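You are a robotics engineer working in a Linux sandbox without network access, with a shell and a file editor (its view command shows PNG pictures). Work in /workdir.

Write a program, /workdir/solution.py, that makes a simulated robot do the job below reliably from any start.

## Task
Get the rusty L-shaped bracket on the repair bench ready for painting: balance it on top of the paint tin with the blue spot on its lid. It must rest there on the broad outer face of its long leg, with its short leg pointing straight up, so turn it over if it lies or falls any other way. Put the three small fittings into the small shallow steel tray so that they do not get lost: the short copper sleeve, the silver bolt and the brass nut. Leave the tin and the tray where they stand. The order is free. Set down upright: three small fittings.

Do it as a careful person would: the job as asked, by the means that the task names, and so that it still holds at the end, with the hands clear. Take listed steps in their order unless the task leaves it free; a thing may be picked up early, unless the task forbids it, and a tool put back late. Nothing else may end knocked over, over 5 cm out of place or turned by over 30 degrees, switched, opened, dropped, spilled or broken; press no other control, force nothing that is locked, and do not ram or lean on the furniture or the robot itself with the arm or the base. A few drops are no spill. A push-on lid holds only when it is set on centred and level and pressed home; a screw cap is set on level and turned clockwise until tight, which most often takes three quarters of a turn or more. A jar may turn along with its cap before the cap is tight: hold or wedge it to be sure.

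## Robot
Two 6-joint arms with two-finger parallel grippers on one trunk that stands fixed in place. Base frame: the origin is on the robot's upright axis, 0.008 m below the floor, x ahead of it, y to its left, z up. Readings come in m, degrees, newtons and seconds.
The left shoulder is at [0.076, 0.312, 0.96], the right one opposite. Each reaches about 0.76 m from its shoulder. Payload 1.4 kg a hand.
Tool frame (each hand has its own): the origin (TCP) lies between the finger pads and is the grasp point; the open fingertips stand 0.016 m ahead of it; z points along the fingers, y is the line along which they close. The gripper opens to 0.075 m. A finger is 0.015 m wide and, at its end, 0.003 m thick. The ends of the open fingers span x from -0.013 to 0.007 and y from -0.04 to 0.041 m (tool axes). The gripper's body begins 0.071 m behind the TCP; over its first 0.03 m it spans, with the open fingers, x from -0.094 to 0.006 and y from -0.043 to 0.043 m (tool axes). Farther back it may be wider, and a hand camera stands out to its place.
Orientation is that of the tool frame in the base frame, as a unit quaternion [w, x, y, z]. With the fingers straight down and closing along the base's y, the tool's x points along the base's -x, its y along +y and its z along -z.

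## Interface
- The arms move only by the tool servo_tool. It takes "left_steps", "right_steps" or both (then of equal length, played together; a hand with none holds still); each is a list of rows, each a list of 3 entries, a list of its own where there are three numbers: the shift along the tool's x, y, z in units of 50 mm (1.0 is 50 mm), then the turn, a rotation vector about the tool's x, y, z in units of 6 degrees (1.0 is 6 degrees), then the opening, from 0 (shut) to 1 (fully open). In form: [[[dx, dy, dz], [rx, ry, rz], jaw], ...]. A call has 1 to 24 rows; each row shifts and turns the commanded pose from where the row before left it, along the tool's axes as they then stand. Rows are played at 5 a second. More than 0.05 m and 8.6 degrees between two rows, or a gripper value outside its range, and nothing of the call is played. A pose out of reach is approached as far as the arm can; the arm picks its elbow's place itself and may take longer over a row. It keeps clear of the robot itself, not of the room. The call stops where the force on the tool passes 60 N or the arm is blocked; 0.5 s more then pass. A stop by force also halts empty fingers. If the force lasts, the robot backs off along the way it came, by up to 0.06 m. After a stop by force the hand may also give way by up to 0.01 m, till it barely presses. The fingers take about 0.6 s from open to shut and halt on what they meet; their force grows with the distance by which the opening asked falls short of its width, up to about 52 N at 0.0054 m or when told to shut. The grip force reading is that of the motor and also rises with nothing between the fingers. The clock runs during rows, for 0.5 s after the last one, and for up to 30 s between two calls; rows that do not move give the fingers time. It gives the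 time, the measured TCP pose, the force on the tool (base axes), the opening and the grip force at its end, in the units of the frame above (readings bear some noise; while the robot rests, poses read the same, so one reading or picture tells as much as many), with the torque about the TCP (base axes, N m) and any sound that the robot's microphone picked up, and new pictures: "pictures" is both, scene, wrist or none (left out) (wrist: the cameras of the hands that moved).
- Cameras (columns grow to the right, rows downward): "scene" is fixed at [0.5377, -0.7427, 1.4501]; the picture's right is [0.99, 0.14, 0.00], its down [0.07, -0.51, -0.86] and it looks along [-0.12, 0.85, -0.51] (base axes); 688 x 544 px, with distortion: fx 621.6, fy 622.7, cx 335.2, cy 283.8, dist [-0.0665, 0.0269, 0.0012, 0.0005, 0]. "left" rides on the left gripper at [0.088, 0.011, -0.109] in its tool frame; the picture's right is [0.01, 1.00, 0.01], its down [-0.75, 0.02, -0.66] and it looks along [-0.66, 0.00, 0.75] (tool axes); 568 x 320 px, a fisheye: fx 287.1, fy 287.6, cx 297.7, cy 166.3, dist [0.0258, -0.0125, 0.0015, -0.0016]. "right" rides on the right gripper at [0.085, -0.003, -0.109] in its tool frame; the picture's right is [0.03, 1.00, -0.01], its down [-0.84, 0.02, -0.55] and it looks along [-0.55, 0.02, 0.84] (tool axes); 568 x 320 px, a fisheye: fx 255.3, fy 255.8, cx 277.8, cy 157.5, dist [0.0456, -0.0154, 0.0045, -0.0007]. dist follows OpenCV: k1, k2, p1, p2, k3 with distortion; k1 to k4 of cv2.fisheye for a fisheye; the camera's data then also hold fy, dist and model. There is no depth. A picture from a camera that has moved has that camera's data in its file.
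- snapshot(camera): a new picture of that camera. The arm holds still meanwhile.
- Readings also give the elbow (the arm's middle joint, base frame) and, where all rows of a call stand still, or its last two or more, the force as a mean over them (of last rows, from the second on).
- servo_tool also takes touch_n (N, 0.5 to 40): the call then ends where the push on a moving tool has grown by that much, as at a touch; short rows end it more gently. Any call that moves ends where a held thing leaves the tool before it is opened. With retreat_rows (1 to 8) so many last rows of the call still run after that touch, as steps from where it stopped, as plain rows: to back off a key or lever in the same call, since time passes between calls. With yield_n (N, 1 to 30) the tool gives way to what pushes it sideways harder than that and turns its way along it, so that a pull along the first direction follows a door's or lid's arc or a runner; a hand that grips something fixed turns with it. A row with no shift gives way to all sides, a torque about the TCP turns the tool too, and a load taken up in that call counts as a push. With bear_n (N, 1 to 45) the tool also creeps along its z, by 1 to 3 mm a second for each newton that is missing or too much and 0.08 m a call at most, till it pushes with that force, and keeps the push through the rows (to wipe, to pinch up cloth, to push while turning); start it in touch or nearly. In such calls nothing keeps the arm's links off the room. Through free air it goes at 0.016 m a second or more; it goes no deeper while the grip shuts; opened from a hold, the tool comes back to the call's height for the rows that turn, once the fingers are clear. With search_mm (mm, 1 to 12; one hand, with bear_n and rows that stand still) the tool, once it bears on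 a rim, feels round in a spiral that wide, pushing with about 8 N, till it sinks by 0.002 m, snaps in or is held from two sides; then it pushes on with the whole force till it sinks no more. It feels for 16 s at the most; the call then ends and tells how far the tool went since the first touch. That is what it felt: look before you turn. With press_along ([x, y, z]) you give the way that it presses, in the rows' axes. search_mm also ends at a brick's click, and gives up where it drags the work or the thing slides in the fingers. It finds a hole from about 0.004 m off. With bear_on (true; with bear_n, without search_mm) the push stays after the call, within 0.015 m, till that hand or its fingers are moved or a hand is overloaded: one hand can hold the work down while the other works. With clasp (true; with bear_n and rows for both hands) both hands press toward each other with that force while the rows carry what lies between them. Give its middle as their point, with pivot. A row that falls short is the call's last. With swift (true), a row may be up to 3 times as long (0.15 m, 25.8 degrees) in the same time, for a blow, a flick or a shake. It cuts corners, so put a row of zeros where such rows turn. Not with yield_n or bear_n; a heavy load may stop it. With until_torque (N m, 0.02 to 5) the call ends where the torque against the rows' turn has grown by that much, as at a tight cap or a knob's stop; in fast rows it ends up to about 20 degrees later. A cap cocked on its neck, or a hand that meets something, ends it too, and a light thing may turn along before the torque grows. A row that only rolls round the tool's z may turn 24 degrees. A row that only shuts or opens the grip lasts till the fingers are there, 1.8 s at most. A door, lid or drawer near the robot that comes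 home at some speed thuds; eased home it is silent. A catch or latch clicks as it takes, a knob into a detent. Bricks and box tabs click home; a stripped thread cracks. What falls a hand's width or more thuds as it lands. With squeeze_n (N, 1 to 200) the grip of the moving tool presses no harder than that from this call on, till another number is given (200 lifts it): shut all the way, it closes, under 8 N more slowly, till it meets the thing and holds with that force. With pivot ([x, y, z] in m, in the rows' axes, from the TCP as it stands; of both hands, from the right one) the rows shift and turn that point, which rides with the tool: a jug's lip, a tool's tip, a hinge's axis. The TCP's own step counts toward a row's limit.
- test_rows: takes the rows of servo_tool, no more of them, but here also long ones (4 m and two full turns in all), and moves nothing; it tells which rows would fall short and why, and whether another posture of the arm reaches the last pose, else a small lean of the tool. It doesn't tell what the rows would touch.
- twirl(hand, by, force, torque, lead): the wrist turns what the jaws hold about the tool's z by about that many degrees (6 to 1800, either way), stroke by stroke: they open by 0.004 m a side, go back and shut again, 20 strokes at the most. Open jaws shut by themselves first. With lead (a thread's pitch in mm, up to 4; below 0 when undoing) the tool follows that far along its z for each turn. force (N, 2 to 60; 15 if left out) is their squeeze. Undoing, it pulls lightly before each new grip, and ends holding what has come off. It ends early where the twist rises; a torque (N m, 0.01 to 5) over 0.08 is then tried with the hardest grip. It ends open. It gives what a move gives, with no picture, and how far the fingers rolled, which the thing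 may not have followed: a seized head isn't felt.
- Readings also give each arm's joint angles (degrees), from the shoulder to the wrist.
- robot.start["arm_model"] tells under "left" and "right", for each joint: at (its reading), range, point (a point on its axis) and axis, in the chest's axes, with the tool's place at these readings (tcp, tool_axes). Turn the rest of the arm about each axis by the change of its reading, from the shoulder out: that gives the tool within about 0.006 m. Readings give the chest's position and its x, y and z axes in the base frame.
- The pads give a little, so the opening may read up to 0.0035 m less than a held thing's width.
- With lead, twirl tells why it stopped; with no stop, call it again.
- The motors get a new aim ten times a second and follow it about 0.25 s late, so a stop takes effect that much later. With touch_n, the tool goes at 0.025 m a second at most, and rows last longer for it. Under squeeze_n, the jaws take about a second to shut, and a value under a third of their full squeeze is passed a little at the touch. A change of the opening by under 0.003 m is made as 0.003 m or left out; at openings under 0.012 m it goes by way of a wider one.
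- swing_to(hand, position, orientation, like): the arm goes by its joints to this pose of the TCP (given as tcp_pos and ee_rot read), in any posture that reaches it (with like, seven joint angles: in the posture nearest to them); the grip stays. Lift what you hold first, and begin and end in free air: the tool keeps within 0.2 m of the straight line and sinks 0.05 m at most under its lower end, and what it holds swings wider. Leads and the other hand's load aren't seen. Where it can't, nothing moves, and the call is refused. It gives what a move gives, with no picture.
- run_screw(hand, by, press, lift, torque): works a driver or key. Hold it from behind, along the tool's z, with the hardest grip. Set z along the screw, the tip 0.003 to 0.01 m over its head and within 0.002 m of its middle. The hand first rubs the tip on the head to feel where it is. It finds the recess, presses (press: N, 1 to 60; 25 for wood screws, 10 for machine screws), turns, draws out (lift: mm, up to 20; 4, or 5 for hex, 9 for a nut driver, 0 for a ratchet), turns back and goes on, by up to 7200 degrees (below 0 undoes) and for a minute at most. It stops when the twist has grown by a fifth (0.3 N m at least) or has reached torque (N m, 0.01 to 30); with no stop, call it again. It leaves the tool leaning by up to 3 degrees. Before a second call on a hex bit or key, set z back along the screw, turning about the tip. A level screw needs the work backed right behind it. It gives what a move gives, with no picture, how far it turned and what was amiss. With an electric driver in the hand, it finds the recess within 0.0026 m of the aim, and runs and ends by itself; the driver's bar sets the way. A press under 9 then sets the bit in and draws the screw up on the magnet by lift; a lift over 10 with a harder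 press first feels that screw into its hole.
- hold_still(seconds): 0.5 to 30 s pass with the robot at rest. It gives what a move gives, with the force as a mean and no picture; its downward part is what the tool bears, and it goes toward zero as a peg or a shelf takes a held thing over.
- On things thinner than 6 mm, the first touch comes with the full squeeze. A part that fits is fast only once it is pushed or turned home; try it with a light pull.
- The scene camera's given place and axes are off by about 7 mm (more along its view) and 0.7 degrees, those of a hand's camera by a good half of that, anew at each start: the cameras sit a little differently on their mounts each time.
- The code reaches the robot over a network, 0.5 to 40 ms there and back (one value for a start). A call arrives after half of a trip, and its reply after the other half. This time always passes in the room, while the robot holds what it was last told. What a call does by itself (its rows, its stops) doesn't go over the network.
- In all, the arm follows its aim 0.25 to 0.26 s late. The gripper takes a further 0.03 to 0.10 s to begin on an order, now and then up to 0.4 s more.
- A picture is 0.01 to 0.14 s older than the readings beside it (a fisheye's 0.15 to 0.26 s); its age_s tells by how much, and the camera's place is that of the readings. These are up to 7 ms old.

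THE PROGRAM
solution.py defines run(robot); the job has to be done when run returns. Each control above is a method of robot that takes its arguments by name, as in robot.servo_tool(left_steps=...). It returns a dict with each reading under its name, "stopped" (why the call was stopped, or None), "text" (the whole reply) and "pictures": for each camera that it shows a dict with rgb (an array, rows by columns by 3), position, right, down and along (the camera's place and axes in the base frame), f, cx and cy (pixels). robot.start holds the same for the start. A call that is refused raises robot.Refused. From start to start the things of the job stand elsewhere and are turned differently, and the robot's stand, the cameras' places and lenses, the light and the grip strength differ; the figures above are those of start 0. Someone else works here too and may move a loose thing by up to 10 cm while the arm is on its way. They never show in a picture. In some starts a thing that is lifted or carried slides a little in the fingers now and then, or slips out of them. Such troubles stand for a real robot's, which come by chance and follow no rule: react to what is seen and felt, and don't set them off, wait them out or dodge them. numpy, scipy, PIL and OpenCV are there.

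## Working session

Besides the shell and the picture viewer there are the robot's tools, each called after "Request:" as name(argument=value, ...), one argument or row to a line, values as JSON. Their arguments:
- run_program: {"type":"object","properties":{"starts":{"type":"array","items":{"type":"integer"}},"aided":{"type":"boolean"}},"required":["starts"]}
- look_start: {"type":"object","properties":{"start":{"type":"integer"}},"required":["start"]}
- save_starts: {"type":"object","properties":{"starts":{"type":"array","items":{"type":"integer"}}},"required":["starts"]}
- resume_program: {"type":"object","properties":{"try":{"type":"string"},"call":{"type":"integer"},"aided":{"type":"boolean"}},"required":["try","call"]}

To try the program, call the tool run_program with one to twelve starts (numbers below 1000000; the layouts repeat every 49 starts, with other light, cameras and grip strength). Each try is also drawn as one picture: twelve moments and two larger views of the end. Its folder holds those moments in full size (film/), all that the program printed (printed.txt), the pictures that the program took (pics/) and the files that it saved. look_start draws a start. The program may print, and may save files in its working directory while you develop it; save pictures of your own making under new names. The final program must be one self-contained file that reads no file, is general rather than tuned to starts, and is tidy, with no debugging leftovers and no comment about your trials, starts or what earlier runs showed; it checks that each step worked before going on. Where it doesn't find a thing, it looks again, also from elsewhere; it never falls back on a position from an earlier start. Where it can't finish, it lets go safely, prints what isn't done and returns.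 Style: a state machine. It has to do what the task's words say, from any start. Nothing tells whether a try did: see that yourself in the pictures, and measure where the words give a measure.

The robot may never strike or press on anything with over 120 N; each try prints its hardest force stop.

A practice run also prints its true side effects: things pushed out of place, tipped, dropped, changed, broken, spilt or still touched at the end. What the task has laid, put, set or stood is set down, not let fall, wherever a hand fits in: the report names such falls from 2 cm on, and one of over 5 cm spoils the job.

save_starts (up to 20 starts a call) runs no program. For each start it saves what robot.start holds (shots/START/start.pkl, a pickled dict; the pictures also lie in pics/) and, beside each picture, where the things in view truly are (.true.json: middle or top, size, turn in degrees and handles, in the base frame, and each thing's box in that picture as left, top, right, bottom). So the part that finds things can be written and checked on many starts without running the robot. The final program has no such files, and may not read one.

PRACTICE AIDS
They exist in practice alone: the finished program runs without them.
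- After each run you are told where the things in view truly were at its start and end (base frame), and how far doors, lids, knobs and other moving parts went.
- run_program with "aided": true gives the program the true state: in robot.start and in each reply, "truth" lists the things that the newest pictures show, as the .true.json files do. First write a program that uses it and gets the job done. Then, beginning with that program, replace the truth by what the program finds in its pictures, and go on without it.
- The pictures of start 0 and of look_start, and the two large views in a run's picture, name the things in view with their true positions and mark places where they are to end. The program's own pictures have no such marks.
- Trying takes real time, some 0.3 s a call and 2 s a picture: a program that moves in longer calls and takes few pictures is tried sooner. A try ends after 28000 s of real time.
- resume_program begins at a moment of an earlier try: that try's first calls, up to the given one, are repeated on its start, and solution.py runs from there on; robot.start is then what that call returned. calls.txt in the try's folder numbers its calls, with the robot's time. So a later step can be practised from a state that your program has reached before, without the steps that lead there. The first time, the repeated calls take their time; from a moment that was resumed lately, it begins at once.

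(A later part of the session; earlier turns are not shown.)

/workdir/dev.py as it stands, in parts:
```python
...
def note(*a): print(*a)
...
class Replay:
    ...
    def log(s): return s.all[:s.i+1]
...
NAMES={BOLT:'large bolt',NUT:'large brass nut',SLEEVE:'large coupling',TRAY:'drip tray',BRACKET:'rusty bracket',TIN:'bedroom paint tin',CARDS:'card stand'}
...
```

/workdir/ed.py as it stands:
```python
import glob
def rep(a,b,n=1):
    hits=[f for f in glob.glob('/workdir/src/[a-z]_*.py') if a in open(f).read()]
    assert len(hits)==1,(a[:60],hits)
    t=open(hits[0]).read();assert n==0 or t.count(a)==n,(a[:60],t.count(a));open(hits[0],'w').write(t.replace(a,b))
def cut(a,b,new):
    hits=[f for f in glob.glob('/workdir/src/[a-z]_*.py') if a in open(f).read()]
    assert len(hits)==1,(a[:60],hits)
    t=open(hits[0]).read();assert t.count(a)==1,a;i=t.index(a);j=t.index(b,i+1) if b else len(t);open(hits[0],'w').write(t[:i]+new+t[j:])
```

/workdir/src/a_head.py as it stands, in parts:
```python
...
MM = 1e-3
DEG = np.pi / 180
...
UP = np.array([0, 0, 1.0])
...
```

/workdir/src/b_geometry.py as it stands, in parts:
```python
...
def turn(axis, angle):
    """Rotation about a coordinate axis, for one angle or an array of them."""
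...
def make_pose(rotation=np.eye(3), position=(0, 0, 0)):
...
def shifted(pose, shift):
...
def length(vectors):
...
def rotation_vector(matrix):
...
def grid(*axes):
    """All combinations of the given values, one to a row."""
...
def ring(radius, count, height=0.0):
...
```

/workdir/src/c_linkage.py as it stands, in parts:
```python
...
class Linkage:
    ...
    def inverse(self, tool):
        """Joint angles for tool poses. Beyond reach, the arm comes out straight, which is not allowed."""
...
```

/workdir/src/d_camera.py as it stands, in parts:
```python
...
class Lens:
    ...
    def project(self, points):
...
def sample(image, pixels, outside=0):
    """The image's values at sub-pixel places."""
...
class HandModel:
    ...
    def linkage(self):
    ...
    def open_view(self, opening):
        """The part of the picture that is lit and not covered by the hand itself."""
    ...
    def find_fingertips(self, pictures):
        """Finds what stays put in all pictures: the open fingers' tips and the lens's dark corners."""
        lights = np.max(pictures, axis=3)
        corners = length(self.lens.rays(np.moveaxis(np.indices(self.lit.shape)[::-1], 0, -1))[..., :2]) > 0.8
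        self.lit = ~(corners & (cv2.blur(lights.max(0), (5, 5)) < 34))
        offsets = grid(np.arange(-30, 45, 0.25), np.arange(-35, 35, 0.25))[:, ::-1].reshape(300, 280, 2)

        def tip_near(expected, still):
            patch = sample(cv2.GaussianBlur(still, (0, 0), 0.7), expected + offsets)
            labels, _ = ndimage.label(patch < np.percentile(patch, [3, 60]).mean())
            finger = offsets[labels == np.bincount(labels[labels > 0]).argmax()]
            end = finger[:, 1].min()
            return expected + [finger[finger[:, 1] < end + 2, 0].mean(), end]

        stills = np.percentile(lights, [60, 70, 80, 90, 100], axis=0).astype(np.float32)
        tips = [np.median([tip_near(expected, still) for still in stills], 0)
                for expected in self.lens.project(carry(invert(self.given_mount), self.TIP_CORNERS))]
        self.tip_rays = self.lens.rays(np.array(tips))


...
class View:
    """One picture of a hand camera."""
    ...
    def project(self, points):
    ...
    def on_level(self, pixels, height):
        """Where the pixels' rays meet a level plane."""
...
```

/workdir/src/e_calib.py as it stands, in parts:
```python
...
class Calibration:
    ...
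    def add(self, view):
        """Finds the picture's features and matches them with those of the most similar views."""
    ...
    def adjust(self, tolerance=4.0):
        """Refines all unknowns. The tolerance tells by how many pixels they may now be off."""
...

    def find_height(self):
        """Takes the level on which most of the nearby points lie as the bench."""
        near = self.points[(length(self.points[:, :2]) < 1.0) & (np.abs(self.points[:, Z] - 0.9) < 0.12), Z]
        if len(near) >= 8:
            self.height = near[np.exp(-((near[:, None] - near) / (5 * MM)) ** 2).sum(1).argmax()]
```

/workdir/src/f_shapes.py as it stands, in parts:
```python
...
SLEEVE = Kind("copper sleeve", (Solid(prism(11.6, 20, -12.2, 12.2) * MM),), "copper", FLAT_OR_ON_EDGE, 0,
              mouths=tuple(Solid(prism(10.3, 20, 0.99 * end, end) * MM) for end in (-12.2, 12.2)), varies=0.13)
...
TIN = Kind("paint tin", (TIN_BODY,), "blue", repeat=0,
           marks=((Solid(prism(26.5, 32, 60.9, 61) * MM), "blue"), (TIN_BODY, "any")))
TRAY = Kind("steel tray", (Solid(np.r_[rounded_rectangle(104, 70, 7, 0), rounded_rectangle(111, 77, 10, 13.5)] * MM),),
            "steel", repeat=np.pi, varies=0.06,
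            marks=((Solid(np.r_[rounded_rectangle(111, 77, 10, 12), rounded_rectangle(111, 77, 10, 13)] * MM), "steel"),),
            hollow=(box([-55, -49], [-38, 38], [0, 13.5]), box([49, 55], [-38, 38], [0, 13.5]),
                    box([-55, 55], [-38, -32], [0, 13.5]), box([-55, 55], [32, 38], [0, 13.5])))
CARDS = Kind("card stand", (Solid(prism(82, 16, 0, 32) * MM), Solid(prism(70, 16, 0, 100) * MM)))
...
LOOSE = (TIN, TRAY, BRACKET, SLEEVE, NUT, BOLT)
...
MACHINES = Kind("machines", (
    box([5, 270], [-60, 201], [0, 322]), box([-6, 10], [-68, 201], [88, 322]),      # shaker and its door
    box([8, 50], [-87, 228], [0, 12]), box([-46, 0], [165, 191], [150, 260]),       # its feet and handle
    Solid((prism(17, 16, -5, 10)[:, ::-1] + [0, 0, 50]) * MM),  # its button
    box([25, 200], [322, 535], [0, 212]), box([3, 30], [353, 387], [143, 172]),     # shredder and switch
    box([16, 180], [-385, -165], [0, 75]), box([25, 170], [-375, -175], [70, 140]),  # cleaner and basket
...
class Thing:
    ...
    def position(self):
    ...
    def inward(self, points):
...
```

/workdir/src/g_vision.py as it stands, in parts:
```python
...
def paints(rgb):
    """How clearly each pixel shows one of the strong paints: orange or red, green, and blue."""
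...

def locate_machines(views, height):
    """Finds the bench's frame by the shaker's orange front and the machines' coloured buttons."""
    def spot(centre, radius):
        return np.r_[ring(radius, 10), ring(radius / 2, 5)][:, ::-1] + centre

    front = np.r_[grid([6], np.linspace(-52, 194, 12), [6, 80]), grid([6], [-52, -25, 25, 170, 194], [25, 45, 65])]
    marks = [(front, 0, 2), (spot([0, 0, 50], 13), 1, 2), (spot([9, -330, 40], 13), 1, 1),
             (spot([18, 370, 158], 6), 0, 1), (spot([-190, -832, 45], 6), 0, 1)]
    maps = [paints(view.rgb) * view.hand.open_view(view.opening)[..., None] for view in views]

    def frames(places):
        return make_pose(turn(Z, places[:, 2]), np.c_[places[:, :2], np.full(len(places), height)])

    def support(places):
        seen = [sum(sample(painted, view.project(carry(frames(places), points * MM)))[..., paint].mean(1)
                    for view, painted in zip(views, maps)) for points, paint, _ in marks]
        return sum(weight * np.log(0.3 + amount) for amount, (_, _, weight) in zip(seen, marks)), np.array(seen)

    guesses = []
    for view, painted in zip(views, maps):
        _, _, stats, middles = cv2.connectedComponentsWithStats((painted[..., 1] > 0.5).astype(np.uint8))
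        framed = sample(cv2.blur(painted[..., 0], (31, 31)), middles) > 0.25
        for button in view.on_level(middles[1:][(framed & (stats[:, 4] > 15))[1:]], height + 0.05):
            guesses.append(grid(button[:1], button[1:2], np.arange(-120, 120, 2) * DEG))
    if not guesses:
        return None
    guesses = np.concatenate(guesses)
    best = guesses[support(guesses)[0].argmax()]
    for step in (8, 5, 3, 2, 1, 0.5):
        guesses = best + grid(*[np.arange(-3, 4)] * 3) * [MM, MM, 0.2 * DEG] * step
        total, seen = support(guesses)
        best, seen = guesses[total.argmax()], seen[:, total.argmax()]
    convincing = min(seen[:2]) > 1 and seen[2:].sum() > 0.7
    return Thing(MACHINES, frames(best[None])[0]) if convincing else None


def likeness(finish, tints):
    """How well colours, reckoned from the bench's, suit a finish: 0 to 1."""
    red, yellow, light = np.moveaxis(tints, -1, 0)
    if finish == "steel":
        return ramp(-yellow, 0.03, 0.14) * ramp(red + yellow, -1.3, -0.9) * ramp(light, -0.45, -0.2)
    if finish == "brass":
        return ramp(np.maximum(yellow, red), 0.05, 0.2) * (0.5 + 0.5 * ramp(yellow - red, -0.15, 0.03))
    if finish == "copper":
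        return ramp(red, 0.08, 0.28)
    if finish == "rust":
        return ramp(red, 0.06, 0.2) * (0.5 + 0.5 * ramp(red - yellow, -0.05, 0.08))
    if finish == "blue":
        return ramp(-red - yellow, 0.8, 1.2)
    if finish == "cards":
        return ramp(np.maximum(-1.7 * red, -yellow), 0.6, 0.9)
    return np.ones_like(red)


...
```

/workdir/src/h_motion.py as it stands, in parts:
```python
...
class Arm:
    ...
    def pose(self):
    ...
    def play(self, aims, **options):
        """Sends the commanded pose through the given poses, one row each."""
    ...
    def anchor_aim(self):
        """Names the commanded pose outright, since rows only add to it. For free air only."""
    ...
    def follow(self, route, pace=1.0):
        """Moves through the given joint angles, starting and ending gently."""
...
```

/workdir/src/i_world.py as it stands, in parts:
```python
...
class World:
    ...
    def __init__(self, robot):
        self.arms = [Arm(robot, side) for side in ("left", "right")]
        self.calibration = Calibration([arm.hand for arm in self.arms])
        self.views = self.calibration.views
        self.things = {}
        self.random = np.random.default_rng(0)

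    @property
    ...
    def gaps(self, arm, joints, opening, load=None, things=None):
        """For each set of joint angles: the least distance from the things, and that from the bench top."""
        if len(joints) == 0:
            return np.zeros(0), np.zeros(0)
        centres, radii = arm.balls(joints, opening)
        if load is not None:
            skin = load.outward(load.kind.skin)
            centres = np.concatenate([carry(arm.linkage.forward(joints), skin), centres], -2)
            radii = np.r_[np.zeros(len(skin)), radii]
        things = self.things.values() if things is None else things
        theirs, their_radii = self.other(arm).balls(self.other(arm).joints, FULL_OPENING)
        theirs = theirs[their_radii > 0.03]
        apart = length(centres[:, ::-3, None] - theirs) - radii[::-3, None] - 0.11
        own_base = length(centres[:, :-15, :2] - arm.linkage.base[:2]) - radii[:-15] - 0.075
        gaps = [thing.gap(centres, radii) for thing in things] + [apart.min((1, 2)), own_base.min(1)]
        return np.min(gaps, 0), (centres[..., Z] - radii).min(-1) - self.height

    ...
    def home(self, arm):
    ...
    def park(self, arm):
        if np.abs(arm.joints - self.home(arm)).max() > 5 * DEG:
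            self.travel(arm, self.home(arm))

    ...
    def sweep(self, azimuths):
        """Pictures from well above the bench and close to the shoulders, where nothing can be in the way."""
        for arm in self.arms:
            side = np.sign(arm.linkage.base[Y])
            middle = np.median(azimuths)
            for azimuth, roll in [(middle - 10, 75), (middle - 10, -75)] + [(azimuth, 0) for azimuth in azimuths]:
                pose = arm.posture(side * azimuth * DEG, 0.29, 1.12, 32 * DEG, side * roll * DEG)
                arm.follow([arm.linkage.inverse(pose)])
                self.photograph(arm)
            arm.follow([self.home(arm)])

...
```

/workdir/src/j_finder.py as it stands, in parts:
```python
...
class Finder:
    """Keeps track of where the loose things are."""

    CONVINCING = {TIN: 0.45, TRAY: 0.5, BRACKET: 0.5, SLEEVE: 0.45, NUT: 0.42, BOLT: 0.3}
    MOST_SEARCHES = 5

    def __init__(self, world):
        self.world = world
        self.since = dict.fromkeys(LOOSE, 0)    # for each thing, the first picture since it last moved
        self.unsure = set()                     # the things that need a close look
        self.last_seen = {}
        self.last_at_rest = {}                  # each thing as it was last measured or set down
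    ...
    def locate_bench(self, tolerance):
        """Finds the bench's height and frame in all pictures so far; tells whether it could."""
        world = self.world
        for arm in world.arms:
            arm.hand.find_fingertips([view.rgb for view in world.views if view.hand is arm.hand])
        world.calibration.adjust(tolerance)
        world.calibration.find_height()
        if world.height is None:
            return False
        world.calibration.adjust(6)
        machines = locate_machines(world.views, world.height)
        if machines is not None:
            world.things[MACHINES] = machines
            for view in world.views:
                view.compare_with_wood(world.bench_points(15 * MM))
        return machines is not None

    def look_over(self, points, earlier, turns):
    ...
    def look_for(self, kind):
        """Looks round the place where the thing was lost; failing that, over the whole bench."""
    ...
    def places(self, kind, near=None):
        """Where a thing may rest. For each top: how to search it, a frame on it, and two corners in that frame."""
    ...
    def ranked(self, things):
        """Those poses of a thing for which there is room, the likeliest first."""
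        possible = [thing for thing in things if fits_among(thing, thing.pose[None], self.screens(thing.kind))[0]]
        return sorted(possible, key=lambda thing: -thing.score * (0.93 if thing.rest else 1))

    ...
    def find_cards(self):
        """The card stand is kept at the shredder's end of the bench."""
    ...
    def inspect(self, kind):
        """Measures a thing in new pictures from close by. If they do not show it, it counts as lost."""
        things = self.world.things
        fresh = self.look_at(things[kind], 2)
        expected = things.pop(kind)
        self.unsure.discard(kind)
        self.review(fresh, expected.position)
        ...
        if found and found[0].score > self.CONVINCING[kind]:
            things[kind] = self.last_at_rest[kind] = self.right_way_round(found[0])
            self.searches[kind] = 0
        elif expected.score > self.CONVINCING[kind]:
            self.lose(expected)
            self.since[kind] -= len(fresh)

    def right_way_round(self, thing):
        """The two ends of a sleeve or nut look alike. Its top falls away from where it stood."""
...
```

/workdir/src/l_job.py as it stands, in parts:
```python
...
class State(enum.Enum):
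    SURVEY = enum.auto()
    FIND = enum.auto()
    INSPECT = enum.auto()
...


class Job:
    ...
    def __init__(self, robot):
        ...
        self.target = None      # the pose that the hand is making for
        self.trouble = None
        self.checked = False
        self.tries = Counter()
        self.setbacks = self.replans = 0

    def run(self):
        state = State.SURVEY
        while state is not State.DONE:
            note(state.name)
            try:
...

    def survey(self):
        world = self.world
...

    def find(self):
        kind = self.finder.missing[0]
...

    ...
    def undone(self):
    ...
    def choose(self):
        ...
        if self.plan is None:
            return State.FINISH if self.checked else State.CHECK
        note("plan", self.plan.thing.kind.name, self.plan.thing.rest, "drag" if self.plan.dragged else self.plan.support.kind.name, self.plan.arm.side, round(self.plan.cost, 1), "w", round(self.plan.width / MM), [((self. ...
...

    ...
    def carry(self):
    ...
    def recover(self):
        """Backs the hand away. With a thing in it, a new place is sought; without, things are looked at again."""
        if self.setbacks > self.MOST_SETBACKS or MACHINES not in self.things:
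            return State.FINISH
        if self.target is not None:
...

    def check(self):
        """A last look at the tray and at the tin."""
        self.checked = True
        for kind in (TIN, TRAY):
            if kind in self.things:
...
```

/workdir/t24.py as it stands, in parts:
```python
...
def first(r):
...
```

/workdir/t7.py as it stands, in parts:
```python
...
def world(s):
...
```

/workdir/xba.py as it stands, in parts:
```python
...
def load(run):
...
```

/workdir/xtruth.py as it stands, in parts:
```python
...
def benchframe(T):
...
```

```bash
cd /workdir && python - <<'E'
from t24 import *
o=[]
for f in sorted(glob.glob('v/tips_*')):
    d,S=pickle.load(open(f,'rb'))
    for s,P,ref in S:
        a=cv2.blur(np.array(P[:9])[...,0].max(0),(5,5));b=cv2.blur(np.array(P[:9]).max((0,3)),(5,5))
        m=cv2.erode((a<30).astype(np.uint8),np.ones((7,7)))>0;m[:,60:-60]=0
        if m.sum()>50: o.append((int(np.median(b[m])),int(np.percentile(b[m],99))))
print(sorted(o))
E
cat > te.py <<'E'
from ed import *
cut('def locate_machines','def likeness','''def locate_machines(views, height):
    """Finds the bench's frame, at about the given height, by the machines' painted fronts and buttons."""
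    def spot(centre, radius):
        return np.r_[ring(radius, 10), ring(radius / 2, 5)][:, ::-1] + centre

    orange, green, blue = range(3)
    shaker = np.r_[grid([6], np.linspace(-52, 194, 12), [6, 80]), grid([6], [-52, -25, 25, 170, 194], [25, 45, 65])]
    cleaner = np.r_[grid([17], np.linspace(-376, -174, 10), [8, 66]), grid([17], [-376, -358, -300], [25, 50])]
    marks = [(shaker, orange, 4), (cleaner, blue, 2), (spot([0, 0, 50], 13), green, 2), (spot([9, -330, 40], 13), green, 1),
             (spot([18, 370, 158], 6), orange, 0.5), (spot([-190, -832, 45], 6), orange, 0.5),
             (grid([-10, -40], np.linspace(-52, 194, 8), [0]), orange, -1)]
    maps = [paints(view.rgb) * view.hand.open_view(view.opening)[..., None] for view in views]

    def frames(places):
        return make_pose(turn(Z, places[..., 3]), places[..., :3])

    def best_of(places):
        """The place whose marks are seen best, its support, and in how many pictures each mark shows."""
        seen = np.array([sum(sample(painted, view.project(carry(frames(places), points * MM)))[..., paint].mean(1)
                             for view, painted in zip(views, maps)) for points, paint, _ in marks])
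        support = np.array([weight for _, _, weight in marks]) @ np.log(0.3 + seen)
        return places[support.argmax()], support.max(), seen[:, support.argmax()]

    found = []
    for view, painted in zip(views, maps):
        _, _, stats, middles = cv2.connectedComponentsWithStats((painted[..., green] > 0.5).astype(np.uint8))
        framed = sample(cv2.blur(painted[..., orange], (31, 31)), middles) > 0.25
        for middle in middles[1:][(framed & (stats[:, 4] > 15))[1:]]:
            place, *_ = best_of(np.concatenate([
                grid(*(view.on_level(middle[None], level + 50 * MM) - 50 * MM * UP).T, np.arange(-100, 100, 3) * DEG)
                for level in height + np.arange(-48, 49, 8) * MM]))
            for step in (8, 6, 4, 3, 2, 1, 0.5):
                place, support, seen = best_of(place + grid(*[np.arange(-2, 3)] * 4) * [MM, MM, MM / 2, 0.2 * DEG] * step)
            if seen[0] > 1 and seen[1] > 0.4 and seen[2] > 1:
                found.append(Thing(MACHINES, frames(place), score=support))
    note("machines", [(round(t.score, 1), round(np.arctan2(t.pose[1, 0], t.pose[0, 0]) / DEG), round((t.position[Z] - height) / MM)) for t in found])
    return max(found, key=lambda thing: thing.score, default=None)


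''')
E
python te.py; cat > t27.py <<'E'
from t24 import *
import dev
def one(r):
    N=[];dev.note=lambda *a:N.append(a)
    W,F,T,D=first(r);t0=time.time();ok=F.locate_bench(30);C=W.calibration
    h=T['bedroom paint tin']['centre'][2]-.061;b=xtruth.benchframe(T);M=W.things[MACHINES]
    return f'{r[1:]} {time.time()-t0:.0f}s dh {(C.height-h)*1e3:.0f} mh {(M.position[2]-h)*1e3:.0f} dxy {length((M.position-b[0])[:2])*1e3:.0f} yaw {rotation_vector(M.pose[:3,:3]@b[1].T)[2]/DEG:.1f} '+' '.join('%.0f/%d/%d'%x for x in sorted(set((round(a),b,c) for a,b,c in N[-1][1]),reverse=True))[:60]
if __name__=='__main__':
    import multiprocessing as mp
    R=sorted(f.split('/')[1] for a in sys.argv[1:] for f in glob.glob(f'runs/{a}*/log.pkl'))
    for o in mp.Pool(2).imap(one,R): print(o,flush=True)
E
python t27.py 015 016 018 020 021
```

```text
[(1, 1), (1, 1), (1, 1), (1, 2), (1, 2), (1, 2), (1, 2), (1, 2), (2, 2), (2, 2), (2, 2), (2, 2), (2, 2), (2, 2), (2, 2), (2, 2), (2, 2), (2, 2), (2, 2), (2, 2), (2, 2), (2, 2), (2, 2), (2, 3), (2, 3), (2, 3), (2, 3), (2, 3), (2, 3), (2, 3), (2, 3), (2, 3), (3, 4), (3, 4), (3, 4), (4, 4), (4, 5), (4, 5), (4, 5), (4, 5), (4, 5), (4, 5), (4, 5), (4, 5), (4, 5), (4, 5), (4, 5), (4, 5), (5, 6)]
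15_start2 5s dh -5 mh -8 dxy 12 yaw -1.0 16/-4/-4
15_start3 5s dh -6 mh -8 dxy 13 yaw -0.0 17/-2/-2 17/-3/-2
15_start5 5s dh -3 mh -5 dxy 12 yaw -0.3 14/-3/-1
15_start6 5s dh -3 mh -8 dxy 6 yaw -0.7 16/0/-4 16/0/-5
15_start7 5s dh -7 mh -13 dxy 10 yaw -0.5 11/-1/-6
15_start9 4s dh 1 mh -1 dxy 12 yaw -0.9 16/0/-2
16_start14 4s dh -8 mh -13 dxy 11 yaw -1.1 16/-4/-5 16/-4/-6 16/-5/-5 16/-5/-6
16_start16 5s dh -4 mh -10 dxy 3 yaw -0.5 16/5/-6
16_start19 2s dh -2 mh -7 dxy 12 yaw -1.7 12/-4/-5
16_start32 4s dh -6 mh -12 dxy 2 yaw -1.0 12/5/2 12/4/-5 12/4/-6
16_start40 5s dh -9 mh -12 dxy 13 yaw -1.3 14/-5/-1 14/-6/-3 14/-6/-4
16_start8 2s dh -9 mh -9 dxy 3 yaw -0.8 7/-47/-1 7/-50/0
18_start28 6s dh -9 mh -16 dxy 11 yaw -0.6 16/2/-7
18_start33 5s dh -5 mh -9 dxy 2 yaw -0.1 16/2/-4
18_start35 6s dh -5 mh -5 dxy 7 yaw 0.5 15/-2/1 15/-2/0
18_start40 6s dh -8 mh -12 dxy 13 yaw -1.4 14/-6/-4
18_start44 5s dh -4 mh -7 dxy 6 yaw -0.2 15/6/-2 15/6/-3
18_start47 5s dh -7 mh -10 dxy 3 yaw -0.8 17/-1/-3
20_start14 5s dh -11 mh -17 dxy 15 yaw -0.7 16/-4/-6
20_start15 5s dh -6 mh -11 dxy 6 yaw 0.0 14/-2/-5
20_start19 2s dh -4 mh -10 dxy 14 yaw -1.5 12/-4/-6
20_start28 6s dh -7 mh -15 dxy 12 yaw -0.3 16/3/-8 16/2/-8 16/2/-9
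20_start35 6s dh -6 mh -3 dxy 7 yaw 0.5 15/-2/3 15/-2/2
20_start40 6s dh -6 mh -10 dxy 15 yaw -1.3 14/-6/-4
21_start11 5s dh -4 mh -8 dxy 9 yaw -0.4 16/5/-4 16/4/-4
21_start14 5s dh -9 mh -9 dxy 13 yaw -0.0 16/-3/0 16/-4/0 16/-4/-5
21_start15 6s dh 22 mh -10 dxy 8 yaw 0.7 14/-1/-32 14/-1/-33
21_start17 6s dh -4 mh -8 dxy 12 yaw -1.3 16/5/-5
21_start20 6s dh -9 mh -11 dxy 5 yaw -0.5 17/3/-2 17/3/-3
21_start22 6s dh -6 mh -10 dxy 6 yaw -0.6 16/0/-4
21_start27 9s dh -6 mh -13 dxy 14 yaw -1.5 16/4/-7
21_start28 7s dh -10 mh -22 dxy 14 yaw -0.4 15/4/-16 15/2/-13
21_start36 4s dh -5 mh -8 dxy 8 yaw -0.9 15/4/-3
21_start45 6s dh -7 mh -12 dxy 11 yaw -0.3 16/3/-5
```

```bash
cd /workdir && cat > te.py <<'E'
from ed import *
rep("(cv2.blur(lights.max(0), (5, 5)) < 34)","(cv2.blur(lights.max(0), (5, 5)) < 30)")
rep('''def locate_machines(views, height):
    """Finds the bench's frame, at about the given height, by the machines' painted fronts and buttons."""''','''def locate_machines(views, height, play=0.0):
    """Finds the bench's frame by the machines' painted fronts and buttons. Its height may be off by the play."""''')
rep("for level in height + np.arange(-48, 49, 8) * MM]))","for level in height + np.arange(-play, play + MM, 8 * MM)]))")
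rep("grid(*[np.arange(-2, 3)] * 4) * [MM, MM, MM / 2, 0.2 * DEG] * step","grid(*[np.arange(-2, 3)] * 4) * [MM, MM, play / 160, 0.2 * DEG] * step")
cut('    def find_height(self):',None,'''    def find_height(self, roughly):
        """Takes as the bench the level near the given one on which most points lie."""
        near = self.points[length(self.points[:, :2]) < 1.0, Z]
        offsets = np.arange(-14, 15) * MM
        support = 1 + np.exp(-(((roughly + offsets)[:, None] - near) / (5 * MM)) ** 2).sum(1)
        self.height = roughly + offsets[np.argmax(support * np.exp(-(offsets / (14 * MM)) ** 2))]
''')
cut('        world.calibration.find_height()','        if machines is not None:','''        world.calibration.adjust(6)
        rough = locate_machines(world.views, world.arms[0].linkage.base[Z] - 0.06, play=0.08)
        if rough is None:
            return False
        world.calibration.find_height(rough.position[Z] + 4 * MM)
        world.calibration.adjust(4)
        machines = locate_machines(world.views, world.height)
''')
E
python te.py; cat > t27.py <<'E'
from t24 import *
import dev
def one(r):
    N=[];dev.note=lambda *a:N.append(a)
    W,F,T,D=first(r);t0=time.time();ok=F.locate_bench(30);C=W.calibration
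    h=T['bedroom paint tin']['centre'][2]-.061;b=xtruth.benchframe(T);M=W.things[MACHINES]
    o=f'{r[1:]} {time.time()-t0:.0f}s r{max(N[0][1])[2]+900-h*1e3:.0f} dh {(C.height-h)*1e3:.0f} dxy {length((M.position-b[0])[:2])*1e3:.0f} yaw {rotation_vector(M.pose[:3,:3]@b[1].T)[2]/DEG:.1f} '
    for d in D[11:19]:
        a=[a for a in W.arms if a.side in d['pictures']][0];C.add(View(a.hand,d));C.adjust()
    F.locate_bench(6);M=W.things[MACHINES];o+=f'| r{max(N[2][1])[2]+900-h*1e3:.0f} dh {(C.height-h)*1e3:.0f} on {(abs(C.points[:,2]-C.height)<.004).sum()}';E=[]
    for k in (TIN,TRAY):
        F.find(k)
        if k in W.things and NAMES[k] in T: E.append((M.inward(W.things[k].position)-(T[NAMES[k]]['centre']-b[0])@b[1])[:2]*1e3)
    return o+' '+str(np.round(E).astype(int).tolist())
if __name__=='__main__':
    import multiprocessing as mp
    R=sorted(f.split('/')[1] for a in sys.argv[1:] for f in glob.glob(f'runs/{a}*/log.pkl'))
    for o in mp.Pool(2).imap(one,R): print(o,flush=True)
E
python t27.py 015 016 018_start[34][347] 020_start15 021
```

```text
15_start2 10s r-15 dh -5 dxy 13 yaw -0.2 | r-11 dh -5 on 63 [[-2, 1], [-2, 2]]
15_start3 9s r-11 dh -7 dxy 16 yaw -0.0 | r-2 dh -2 on 56 [[4, -3], [2, -2]]
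15_start5 9s r-5 dh -3 dxy 11 yaw -0.2 | r-4 dh -3 on 58 [[-3, 5], [-2, 5]]
15_start6 10s r-11 dh -2 dxy 8 yaw 0.1 | r-3 dh 0 on 67 [[5, -1], [1, -2]]
15_start7 11s r-15 dh -7 dxy 6 yaw 0.5 | r-9 dh -5 on 79 [[4, 0], [3, -2]]
15_start9 9s r-8 dh 2 dxy 9 yaw -0.9 | r-5 dh -2 on 68 [[4, -2], [1, -1]]
16_start14 10s r-13 dh -8 dxy 12 yaw -0.1 | r-8 dh -3 on 44 [[1, 3], [0, 2]]
16_start16 11s r-6 dh -4 dxy 5 yaw 0.8 | r-8 dh -2 on 64 [[-3, 2], [-2, 0]]
16_start19 5s r-17 dh -2 dxy 10 yaw -0.6 | r-10 dh -3 on 69 [[0, 3], [-2, 3]]
16_start32 8s r-6 dh -6 dxy 7 yaw 0.1 | r-6 dh -4 on 117 [[7, -4], [4, -7]]
16_start40 10s r-12 dh -9 dxy 12 yaw -0.7 | r-9 dh -4 on 78 [[0, 0], [0, 2]]
16_start8 5s r-14 dh -8 dxy 6 yaw 2.2 | r-8 dh -4 on 17 [[8, -1], [4, 0]]
18_start33 9s r-13 dh -5 dxy 7 yaw -0.2 | r-10 dh -6 on 130 [[7, -2], [3, -2]]
18_start44 8s r-12 dh -5 dxy 8 yaw -0.3 | r-4 dh -2 on 111 [[3, -4], [0, -4]]
18_start47 9s r-13 dh -6 dxy 4 yaw 0.2 | r-7 dh -1 on 56 [[-4, -1], [-4, 0]]
20_start15 10s r-16 dh -6 dxy 5 yaw 0.9 | r-5 dh -5 on 26 [[-3, 3], [-4, 6]]
21_start11 11s r-11 dh -5 dxy 8 yaw 0.8 | r-5 dh -1 on 87 [[-1, 2], [0, 4]]
21_start14 9s r-13 dh -7 dxy 14 yaw 0.1 | r-13 dh -7 on 45 [[2, 1], [0, 1]]
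21_start15 10s r-15 dh -6 dxy 4 yaw 0.9 | r2 dh 1 on 14 [[3, -3], [-3, -4]]
21_start17 10s r-11 dh -4 dxy 8 yaw -1.3 | r-8 dh -2 on 72 [[-2, 1], [-2, 1]]
21_start20 10s r-15 dh -9 dxy 6 yaw -0.3 | r-11 dh -6 on 57 [[6, -2], [3, -1]]
21_start22 10s r-14 dh -6 dxy 5 yaw -0.1 | r-13 dh -5 on 63 [[0, 1], [-1, 1]]
21_start27 15s r-8 dh -5 dxy 15 yaw -0.4 | r-7 dh -2 on 66 [[-2, 4], [-3, 4]]
21_start28 12s r-16 dh -11 dxy 13 yaw -0.1 | r-12 dh -6 on 19 [[2, 1], [4, 1]]
21_start36 7s r-12 dh -5 dxy 5 yaw -0.9 | r-7 dh -2 on 88 [[0, 2], [-1, 2]]
21_start45 10s r-3 dh -7 dxy 10 yaw 0.5 | r-9 dh -6 on 42 [[-1, 1], [0, 3]]
```

```bash
cd /workdir && cat > te.py <<'E'
from ed import *
cut('    def survey(self):','    def find(self):','''    def start(self):
        for arm in self.world.arms:
            raised = shifted(arm.pose, max(1.02 - arm.pose[Z, 3], 0) * UP)
            arm.follow([*arm.linkage.inverse(np.linspace(arm.pose, raised, 4)), self.world.home(arm)])
            arm.anchor_aim()
        return State.SURVEY

    def survey(self):
        """Looks round from above. The hands stay high till the bench and the tall things on it are found."""
        if not self.sweeps:
            return State.FINISH
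        self.world.sweep(self.sweeps.pop(0))
        if not self.finder.locate_bench(tolerance=30):
            return State.SURVEY
        self.finder.look_for(TIN)
        self.finder.locate_bench(tolerance=6)
        for kind in LOOSE:
            self.finder.find(kind)
        self.finder.find_cards()
        return State.INSPECT if TIN in self.things and (CARDS in self.things or len(self.sweeps) < 2) else State.SURVEY

''')
rep("    SURVEY = enum.auto()\n","    START = enum.auto()\n    SURVEY = enum.auto()\n")
rep("        state = State.SURVEY\n","        state = State.START\n")
rep("        self.trouble = None\n","        self.trouble = None\n        self.sweeps = [(-35, 0, 30), (-70, 60, 85), (-50, -15, 45)]\n")
rep('''        for arm in self.arms:
            side = np.sign(arm.linkage.base[Y])
            middle''','''        for arm in self.arms:
            self.park(arm)
        for arm in self.arms:
            side = np.sign(arm.linkage.base[Y])
            middle''')
rep('''        if np.abs(arm.joints - self.home(arm)).max() > 5 * DEG:''','''        if MACHINES in self.things and np.abs(arm.joints - self.home(arm)).max() > 5 * DEG:''')
rep("if self.setbacks > self.MOST_SETBACKS or MACHINES not in self.things:\n            return State.FINISH","if self.setbacks > self.MOST_SETBACKS:\n            return State.FINISH\n        if not self.finder.searches:\n            return State.SURVEY if self.world.views else State.START")
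E
python te.py; cat > t28.py <<'E'
from dev import *
o=[]
for f in sorted(sum([glob.glob(f'runs/{a}*/snap.pkl') for a in sys.argv[1:]],[])):
    S=pickle.load(open(f,'rb'));T={}
    for s in S: T={**s['truth'],**T}
    c=S[-1]['things'].get('card stand');t=T.get('card stand')
    o.append((f.split('/')[1][9:],None if c is None else round(float(length(c[0][:2,3]-t['centre'][:2]))*1e3)))
print(o)
E
python t28.py 016 018 020 021; python show.py 021_start11 2 | tail -n 42 | cut -c1-140 | grep -v "confirm [snb][luo]"
```

```text
[('14', 5), ('16', 20), ('19', 6), ('32', 28), ('40', 12), ('8', 12), ('28', 30), ('33', 25), ('35', 16), ('40', None), ('44', 7), ('47', 17), ('14', 9), ('15', 30), ('19', 16), ('28', 23), ('35', 14), ('40', 25), ('11', 7), ('14', 8), ('15', None), ('17', 4), ('20', 23), ('22', 37), ('27', 16), ('28', 33), ('36', 8), ('45', 28)]
[175] confirm tray 0.74 0.84 0.87 [-0.049 -0.263 0]
[175] TROUBLE the nut is not where it was
[175] replan False machines 0
[182] in hand sleeve 0.83 0.84 0.44 [1.2 0.452 -1.0] [-0.212 -0.953 0.921]
[196] down -0.0 [-1.2 0.152 0.024] [7.9,-1.2,4.9]
[203] inspect sleeve [0.79,0,0.79,0,0.78,0,0.78,0] [1.0,0.984,[0.6,0.225,0.901],[2.2,0.369,0.236]]
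[207] confirm tray 0.69 0.84 0.84 [0.319 -0.018 0]
[207] inspect nut [0.78,0,0.78,0,0.78,0,0.77,0] [1.0,1.0,[0.54,0.008,0.897],[0.1,-0.225,0]]
[207] plan sleeve 0 tray left 1.1 w 23 [[-9,34,82,23,-2,-2],49,0.0,[-23,33,82,32,24,31],39,0.0]
[220] arrived 0.5 [0.744 -0.167 -0.357] [0.032 -1.8 -0.298]
[221] shut 0.0221 0.0228 31.3
[223] in hand sleeve 0.84 0.84 0.44 [1.7 -0.066 0.411] [-1.6 1.4 -0.946]
[226] in hand sleeve 0.79 0.81 0.45 [-1.2 0.116 4.2] [0.329 -0.399 -0.836]
[226] confirm tray 0.63 0.84 0.99 [0.359 -0.223 0]
[236] down 1.9 [-0.963 0.393 -1.9] [-1.5,0.5,1.2]
[243] confirm tray 0.78 0.84 1.0 [-0.449 -0.08 0]
[243] inspect sleeve [0.75,0,0.73,0,0.33,1,0.33,1] [1.0,0.985,[0.52,0.061,0.905],[-0.556,0.735,0.191]]
[243] plan bracket 0 tin right 0.9 w 5 [[-16,33,92,-1,-17,-11],31,0.0,[16,43,48,33,17,11],31,0.0]
[249] confirm bracket 0.73 0.62 1.0 [1.0 0.406 0]
[257] arrived -0.1 [0.133 1.7 0.147] [0.369 -0.376 0.269]
[259] shut 0.0046 0.0049 52.3
[261] in hand bracket 0.77 0.82 0.76 [2.3 0.332 0.476] [-0.737 9.3 -0.417]
[268] in hand bracket 0.68 0.71 0.76 [2.3 0.833 0.306] [-1.7 9.7 -1.1]
[268] confirm tin 0.77 0.76 0.55 [-0.22 0.341 0]
[287] down -4.7 [-0.355 -0.02 4.6] [5.9,2.6,2.2]
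[295] confirm tin 0.6 0.76 0.26 [0.936 -0.036 0]
[295] inspect bracket [0.6,3,0.55,0,0.35,0,0.32,1] [0.2,0.99,[0.674,-0.075,1.0],[-0.45,20.5,80]]
[298] confirm tin 0.55 0.76 0.9 [1.3 0.455 0]
[298] confirm bracket 0.12 0.6 0.32 [4.6 -0.86 0]
[301] confirm tray 0.69 0.84 1.0 [-0.382 0.855 0]
[302] cpu 191
```

```bash
cd /workdir && cat > te.py <<'E'
from ed import *
rep("-thing.score * (0.93 if thing.rest else 1))","-thing.score * (0.93 if thing.rest else 1) * min(0.5 + thing.seen, 1))")
rep("BRACKET: 0.5, SLEEVE","BRACKET: 0.43, SLEEVE")
rep('''        self.things = {}
        self.random''','''        self.things = {}
        self.lost = {}      # things that pictures no longer show; the arms keep clear of their places all the same
        self.random''')
rep("things = self.things.values() if things is None else things","things = [*self.things.values(), *self.lost.values()] if things is None else things")
rep('''            self.searches[kind] = 0
        elif''','''            self.searches[kind] = 0
            self.world.lost.pop(kind, None)
        elif''')
rep('''            self.since[kind] -= len(fresh)
''','''            self.since[kind] -= len(fresh)
            self.world.lost.setdefault(kind, expected)
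''')
rep("return State.FINISH if self.checked else State.CHECK","return State.FINISH if self.checks >= (3 if self.undone() else 1) else State.CHECK")
rep("        self.checked = False\n        self.replans = 0\n","        self.checks = self.replans = 0\n")
rep("        self.checked = False\n","")
rep("self.setbacks = self.replans = 0","self.setbacks = self.replans = self.checks = 0")
cut('''        """A last look at the tray and at the tin."""''','''        for kind in (TIN, TRAY):''','''        """A last look at the tray and at the tin, and at whatever seems not to be done."""
        self.checks += 1
        self.finder.unsure.update(kind for kind in self.undone() if kind in self.things)
''')
E
python te.py; python show.py 021_start14 1 | awk -F'[][]' '$2>=200' | grep -v "in hand\|find " | sed -e 's/,0\.[0-9]*,[01],0\.[0-9]*,[01]\]/]/' | cut -c1-125 | head -64
```

```text
[217] down 2.0 [-1.5 0.459 -1.9] [3.1,-1.5,1.6]
[232] inspect sleeve [0.01,0] [1.0,0.952,[0.646,0.203,0.909],[6.2,-2.5,0]]
[244] inspect sleeve [0.89,1,0.89,1] [1.0,1.0,[0.699,0.216,0.908],[0.08,-0.462,-0]]
[244] plan sleeve 1 tray left 5.5 w 23 [[-9,44,74,7,-10,-27],49,-0.28,[6,25,98,49,35,-103],49,-0.0]
[265] arrived -1.3 [-0.251 0.718 0.563] [0.112 -1.4 -0.049]
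[266] shut 0.0237 0.0235 32.5
[269] TROUBLE the left arm stopped: stopped in row 6 left hand: the held thing left the tool; the commanded pose is now the m
[283] inspect sleeve [0.84,1,0.84,1] [1.0,1.0,[0.644,0.257,0.908],[0.003,0.143,0]]
[283] plan sleeve 1 drag left 0.6 w 0 [[-19,52,65,19,-46,53],0,0.87,[-16,48,72,14,-45,55],0,0.87]
[300] down -1.1 [-1.8 -0.134 1.1] [2.8,-1.8,1.1]
[305] TROUBLE the left hand was held off its way
[311] inspect sleeve [0.84,1,0.84,1] [1.0,1.0,[0.65,0.265,0.909],[5.6,8.5,-0]]
[311] plan sleeve 1 drag left 0.6 w 0 [[-15,42,86,-2,-30,70],0,0.87,[-13,40,90,-5,-28,72],0,0.87]
[328] down -2.6 [-1.2 -0.142 2.5] [-8.0,1.5,1.1]
[332] TROUBLE the left hand was held off its way
[338] inspect sleeve [0.86,1,0.86,1] [1.0,1.0,[0.647,0.273,0.909],[-3.1,8.3,0]]
[338] plan sleeve 1 drag left 1.2 w 0 [[-8,34,97,-7,-5,87],0,0.83,[-1,29,105,-10,2,91],0,0.83]
[351] down 8.0 [-0.289 -0.269 -8.1] [2.6,-1.2,1.9]
[368] inspect sleeve [0.82,1,0.32,0] [1.0,1.0,[0.636,0.302,0.909],[8.7,-32.6,-0.027]]
[368] plan sleeve 1 machines left 4.5 w 24 [[6,57,39,66,4,-102],50,-0.28,[23,22,97,48,12,-74],50,-0.28]
[383] arrived -0.0 [-0.372 -0.588 -0.678] [0.614 0.069 -0.038]
[384] shut 0.0233 0.0235 32.0
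[385] TROUBLE the left arm stopped: stopped in row 6 left hand: the held thing left the tool; the commanded pose is now the m
[397] inspect sleeve [0.83,1,0.82,1] [1.0,1.0,[0.651,0.315,0.909],[0.473,-0.041,0]]
[397] plan sleeve 1 drag left 0.9 w 0 [[3,33,105,-19,-9,-95],0,-0.88,[6,31,108,-21,-7,-94],0,-0.88]
[414] down -2.1 [-1.4 -0.661 2.0] [1.4,-0.6,1.6]
[429] inspect sleeve [0.33,0,0.18,1] [1.0,1.1,[0.613,0.3,0.909],[-24.7,-36.1,0.568]]
[441] inspect sleeve [0.85,1,0.85,1] [1.0,1.0,[0.613,0.301,0.909],[-0.025,-0.05,-0]]
[441] plan sleeve 1 drag left 1.4 w 24 [[6,52,46,59,30,61],50,0.1,[-4,50,51,52,26,50],50,0.1]
[467] arrived -1.2 [-1.9 0.316 0.941] [-0.836 -1.1 0.3]
[468] shut 0.0226 0.024 30.5
[479] inspect sleeve [0.85,1,0.84,1] [1.0,1.0,[0.614,0.216,0.909],[0.629,3.0,0.056]]
[479] plan sleeve 1 drag left 0.9 w 24 [[-1,43,67,36,34,49],50,0.1,[-4,41,71,33,33,46],50,0.1]
[498] arrived -1.5 [-0.103 0.15 1.2] [-0.166 -0.553 0.176]
[499] shut 0.0233 0.0237 32.0
[510] inspect sleeve [0.85,1,0.85,1] [1.0,1.0,[0.603,0.191,0.909],[-3.1,-2.1,-0.06]]
[510] plan sleeve 1 drag left 1.9 w 0 [[3,45,76,18,45,-51],0,-0.85,[6,43,79,19,47,-48],0,-0.85]
[524] down 1.7 [-1.3 0.609 -1.6] [-0.5,-0.5,1.7]
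[539] inspect sleeve [0.81,1,0.22,0] [1.0,1.0,[0.606,0.198,0.909],[14.7,-14.0,-0.044]]
[546] cpu 351
```

```bash
cd /workdir && ls && wc -l src/*
```

```text
bak
build.py
dev.py
devtail.py
ed.py
handpics.pkl
mkx.py
mont.py
moved.py
pics
runs
shots
show.py
snap.py
solution.py
src
start0
summ.py
t0.py
t1.py
t10.py
t11.py
t12.py
t13.py
t14.py
t15.py
t16.py
t17.py
t18.py
t19.py
t19b.py
t2.py
t20.py
t21.py
t22.py
t23.py
t24.py
t25.py
t26.py
t27.py
t28.py
t3.py
t4.py
t5.py
t6.py
t7.py
t8.py
t9.py
ta.py
te.py
tilts.py
v
x1.py
x2.py
x3.py
xba.py
xfit.py
xlib.py
xshow.py
xtruth.py
    28 src/a_head.py
    96 src/b_geometry.py
    71 src/c_linkage.py
   151 src/d_camera.py
   156 src/e_calib.py
   144 src/f_shapes.py
   252 src/g_vision.py
   191 src/h_motion.py
   180 src/i_world.py
   195 src/j_finder.py
   370 src/k_plan.py
   325 src/l_job.py
  2159 total
```

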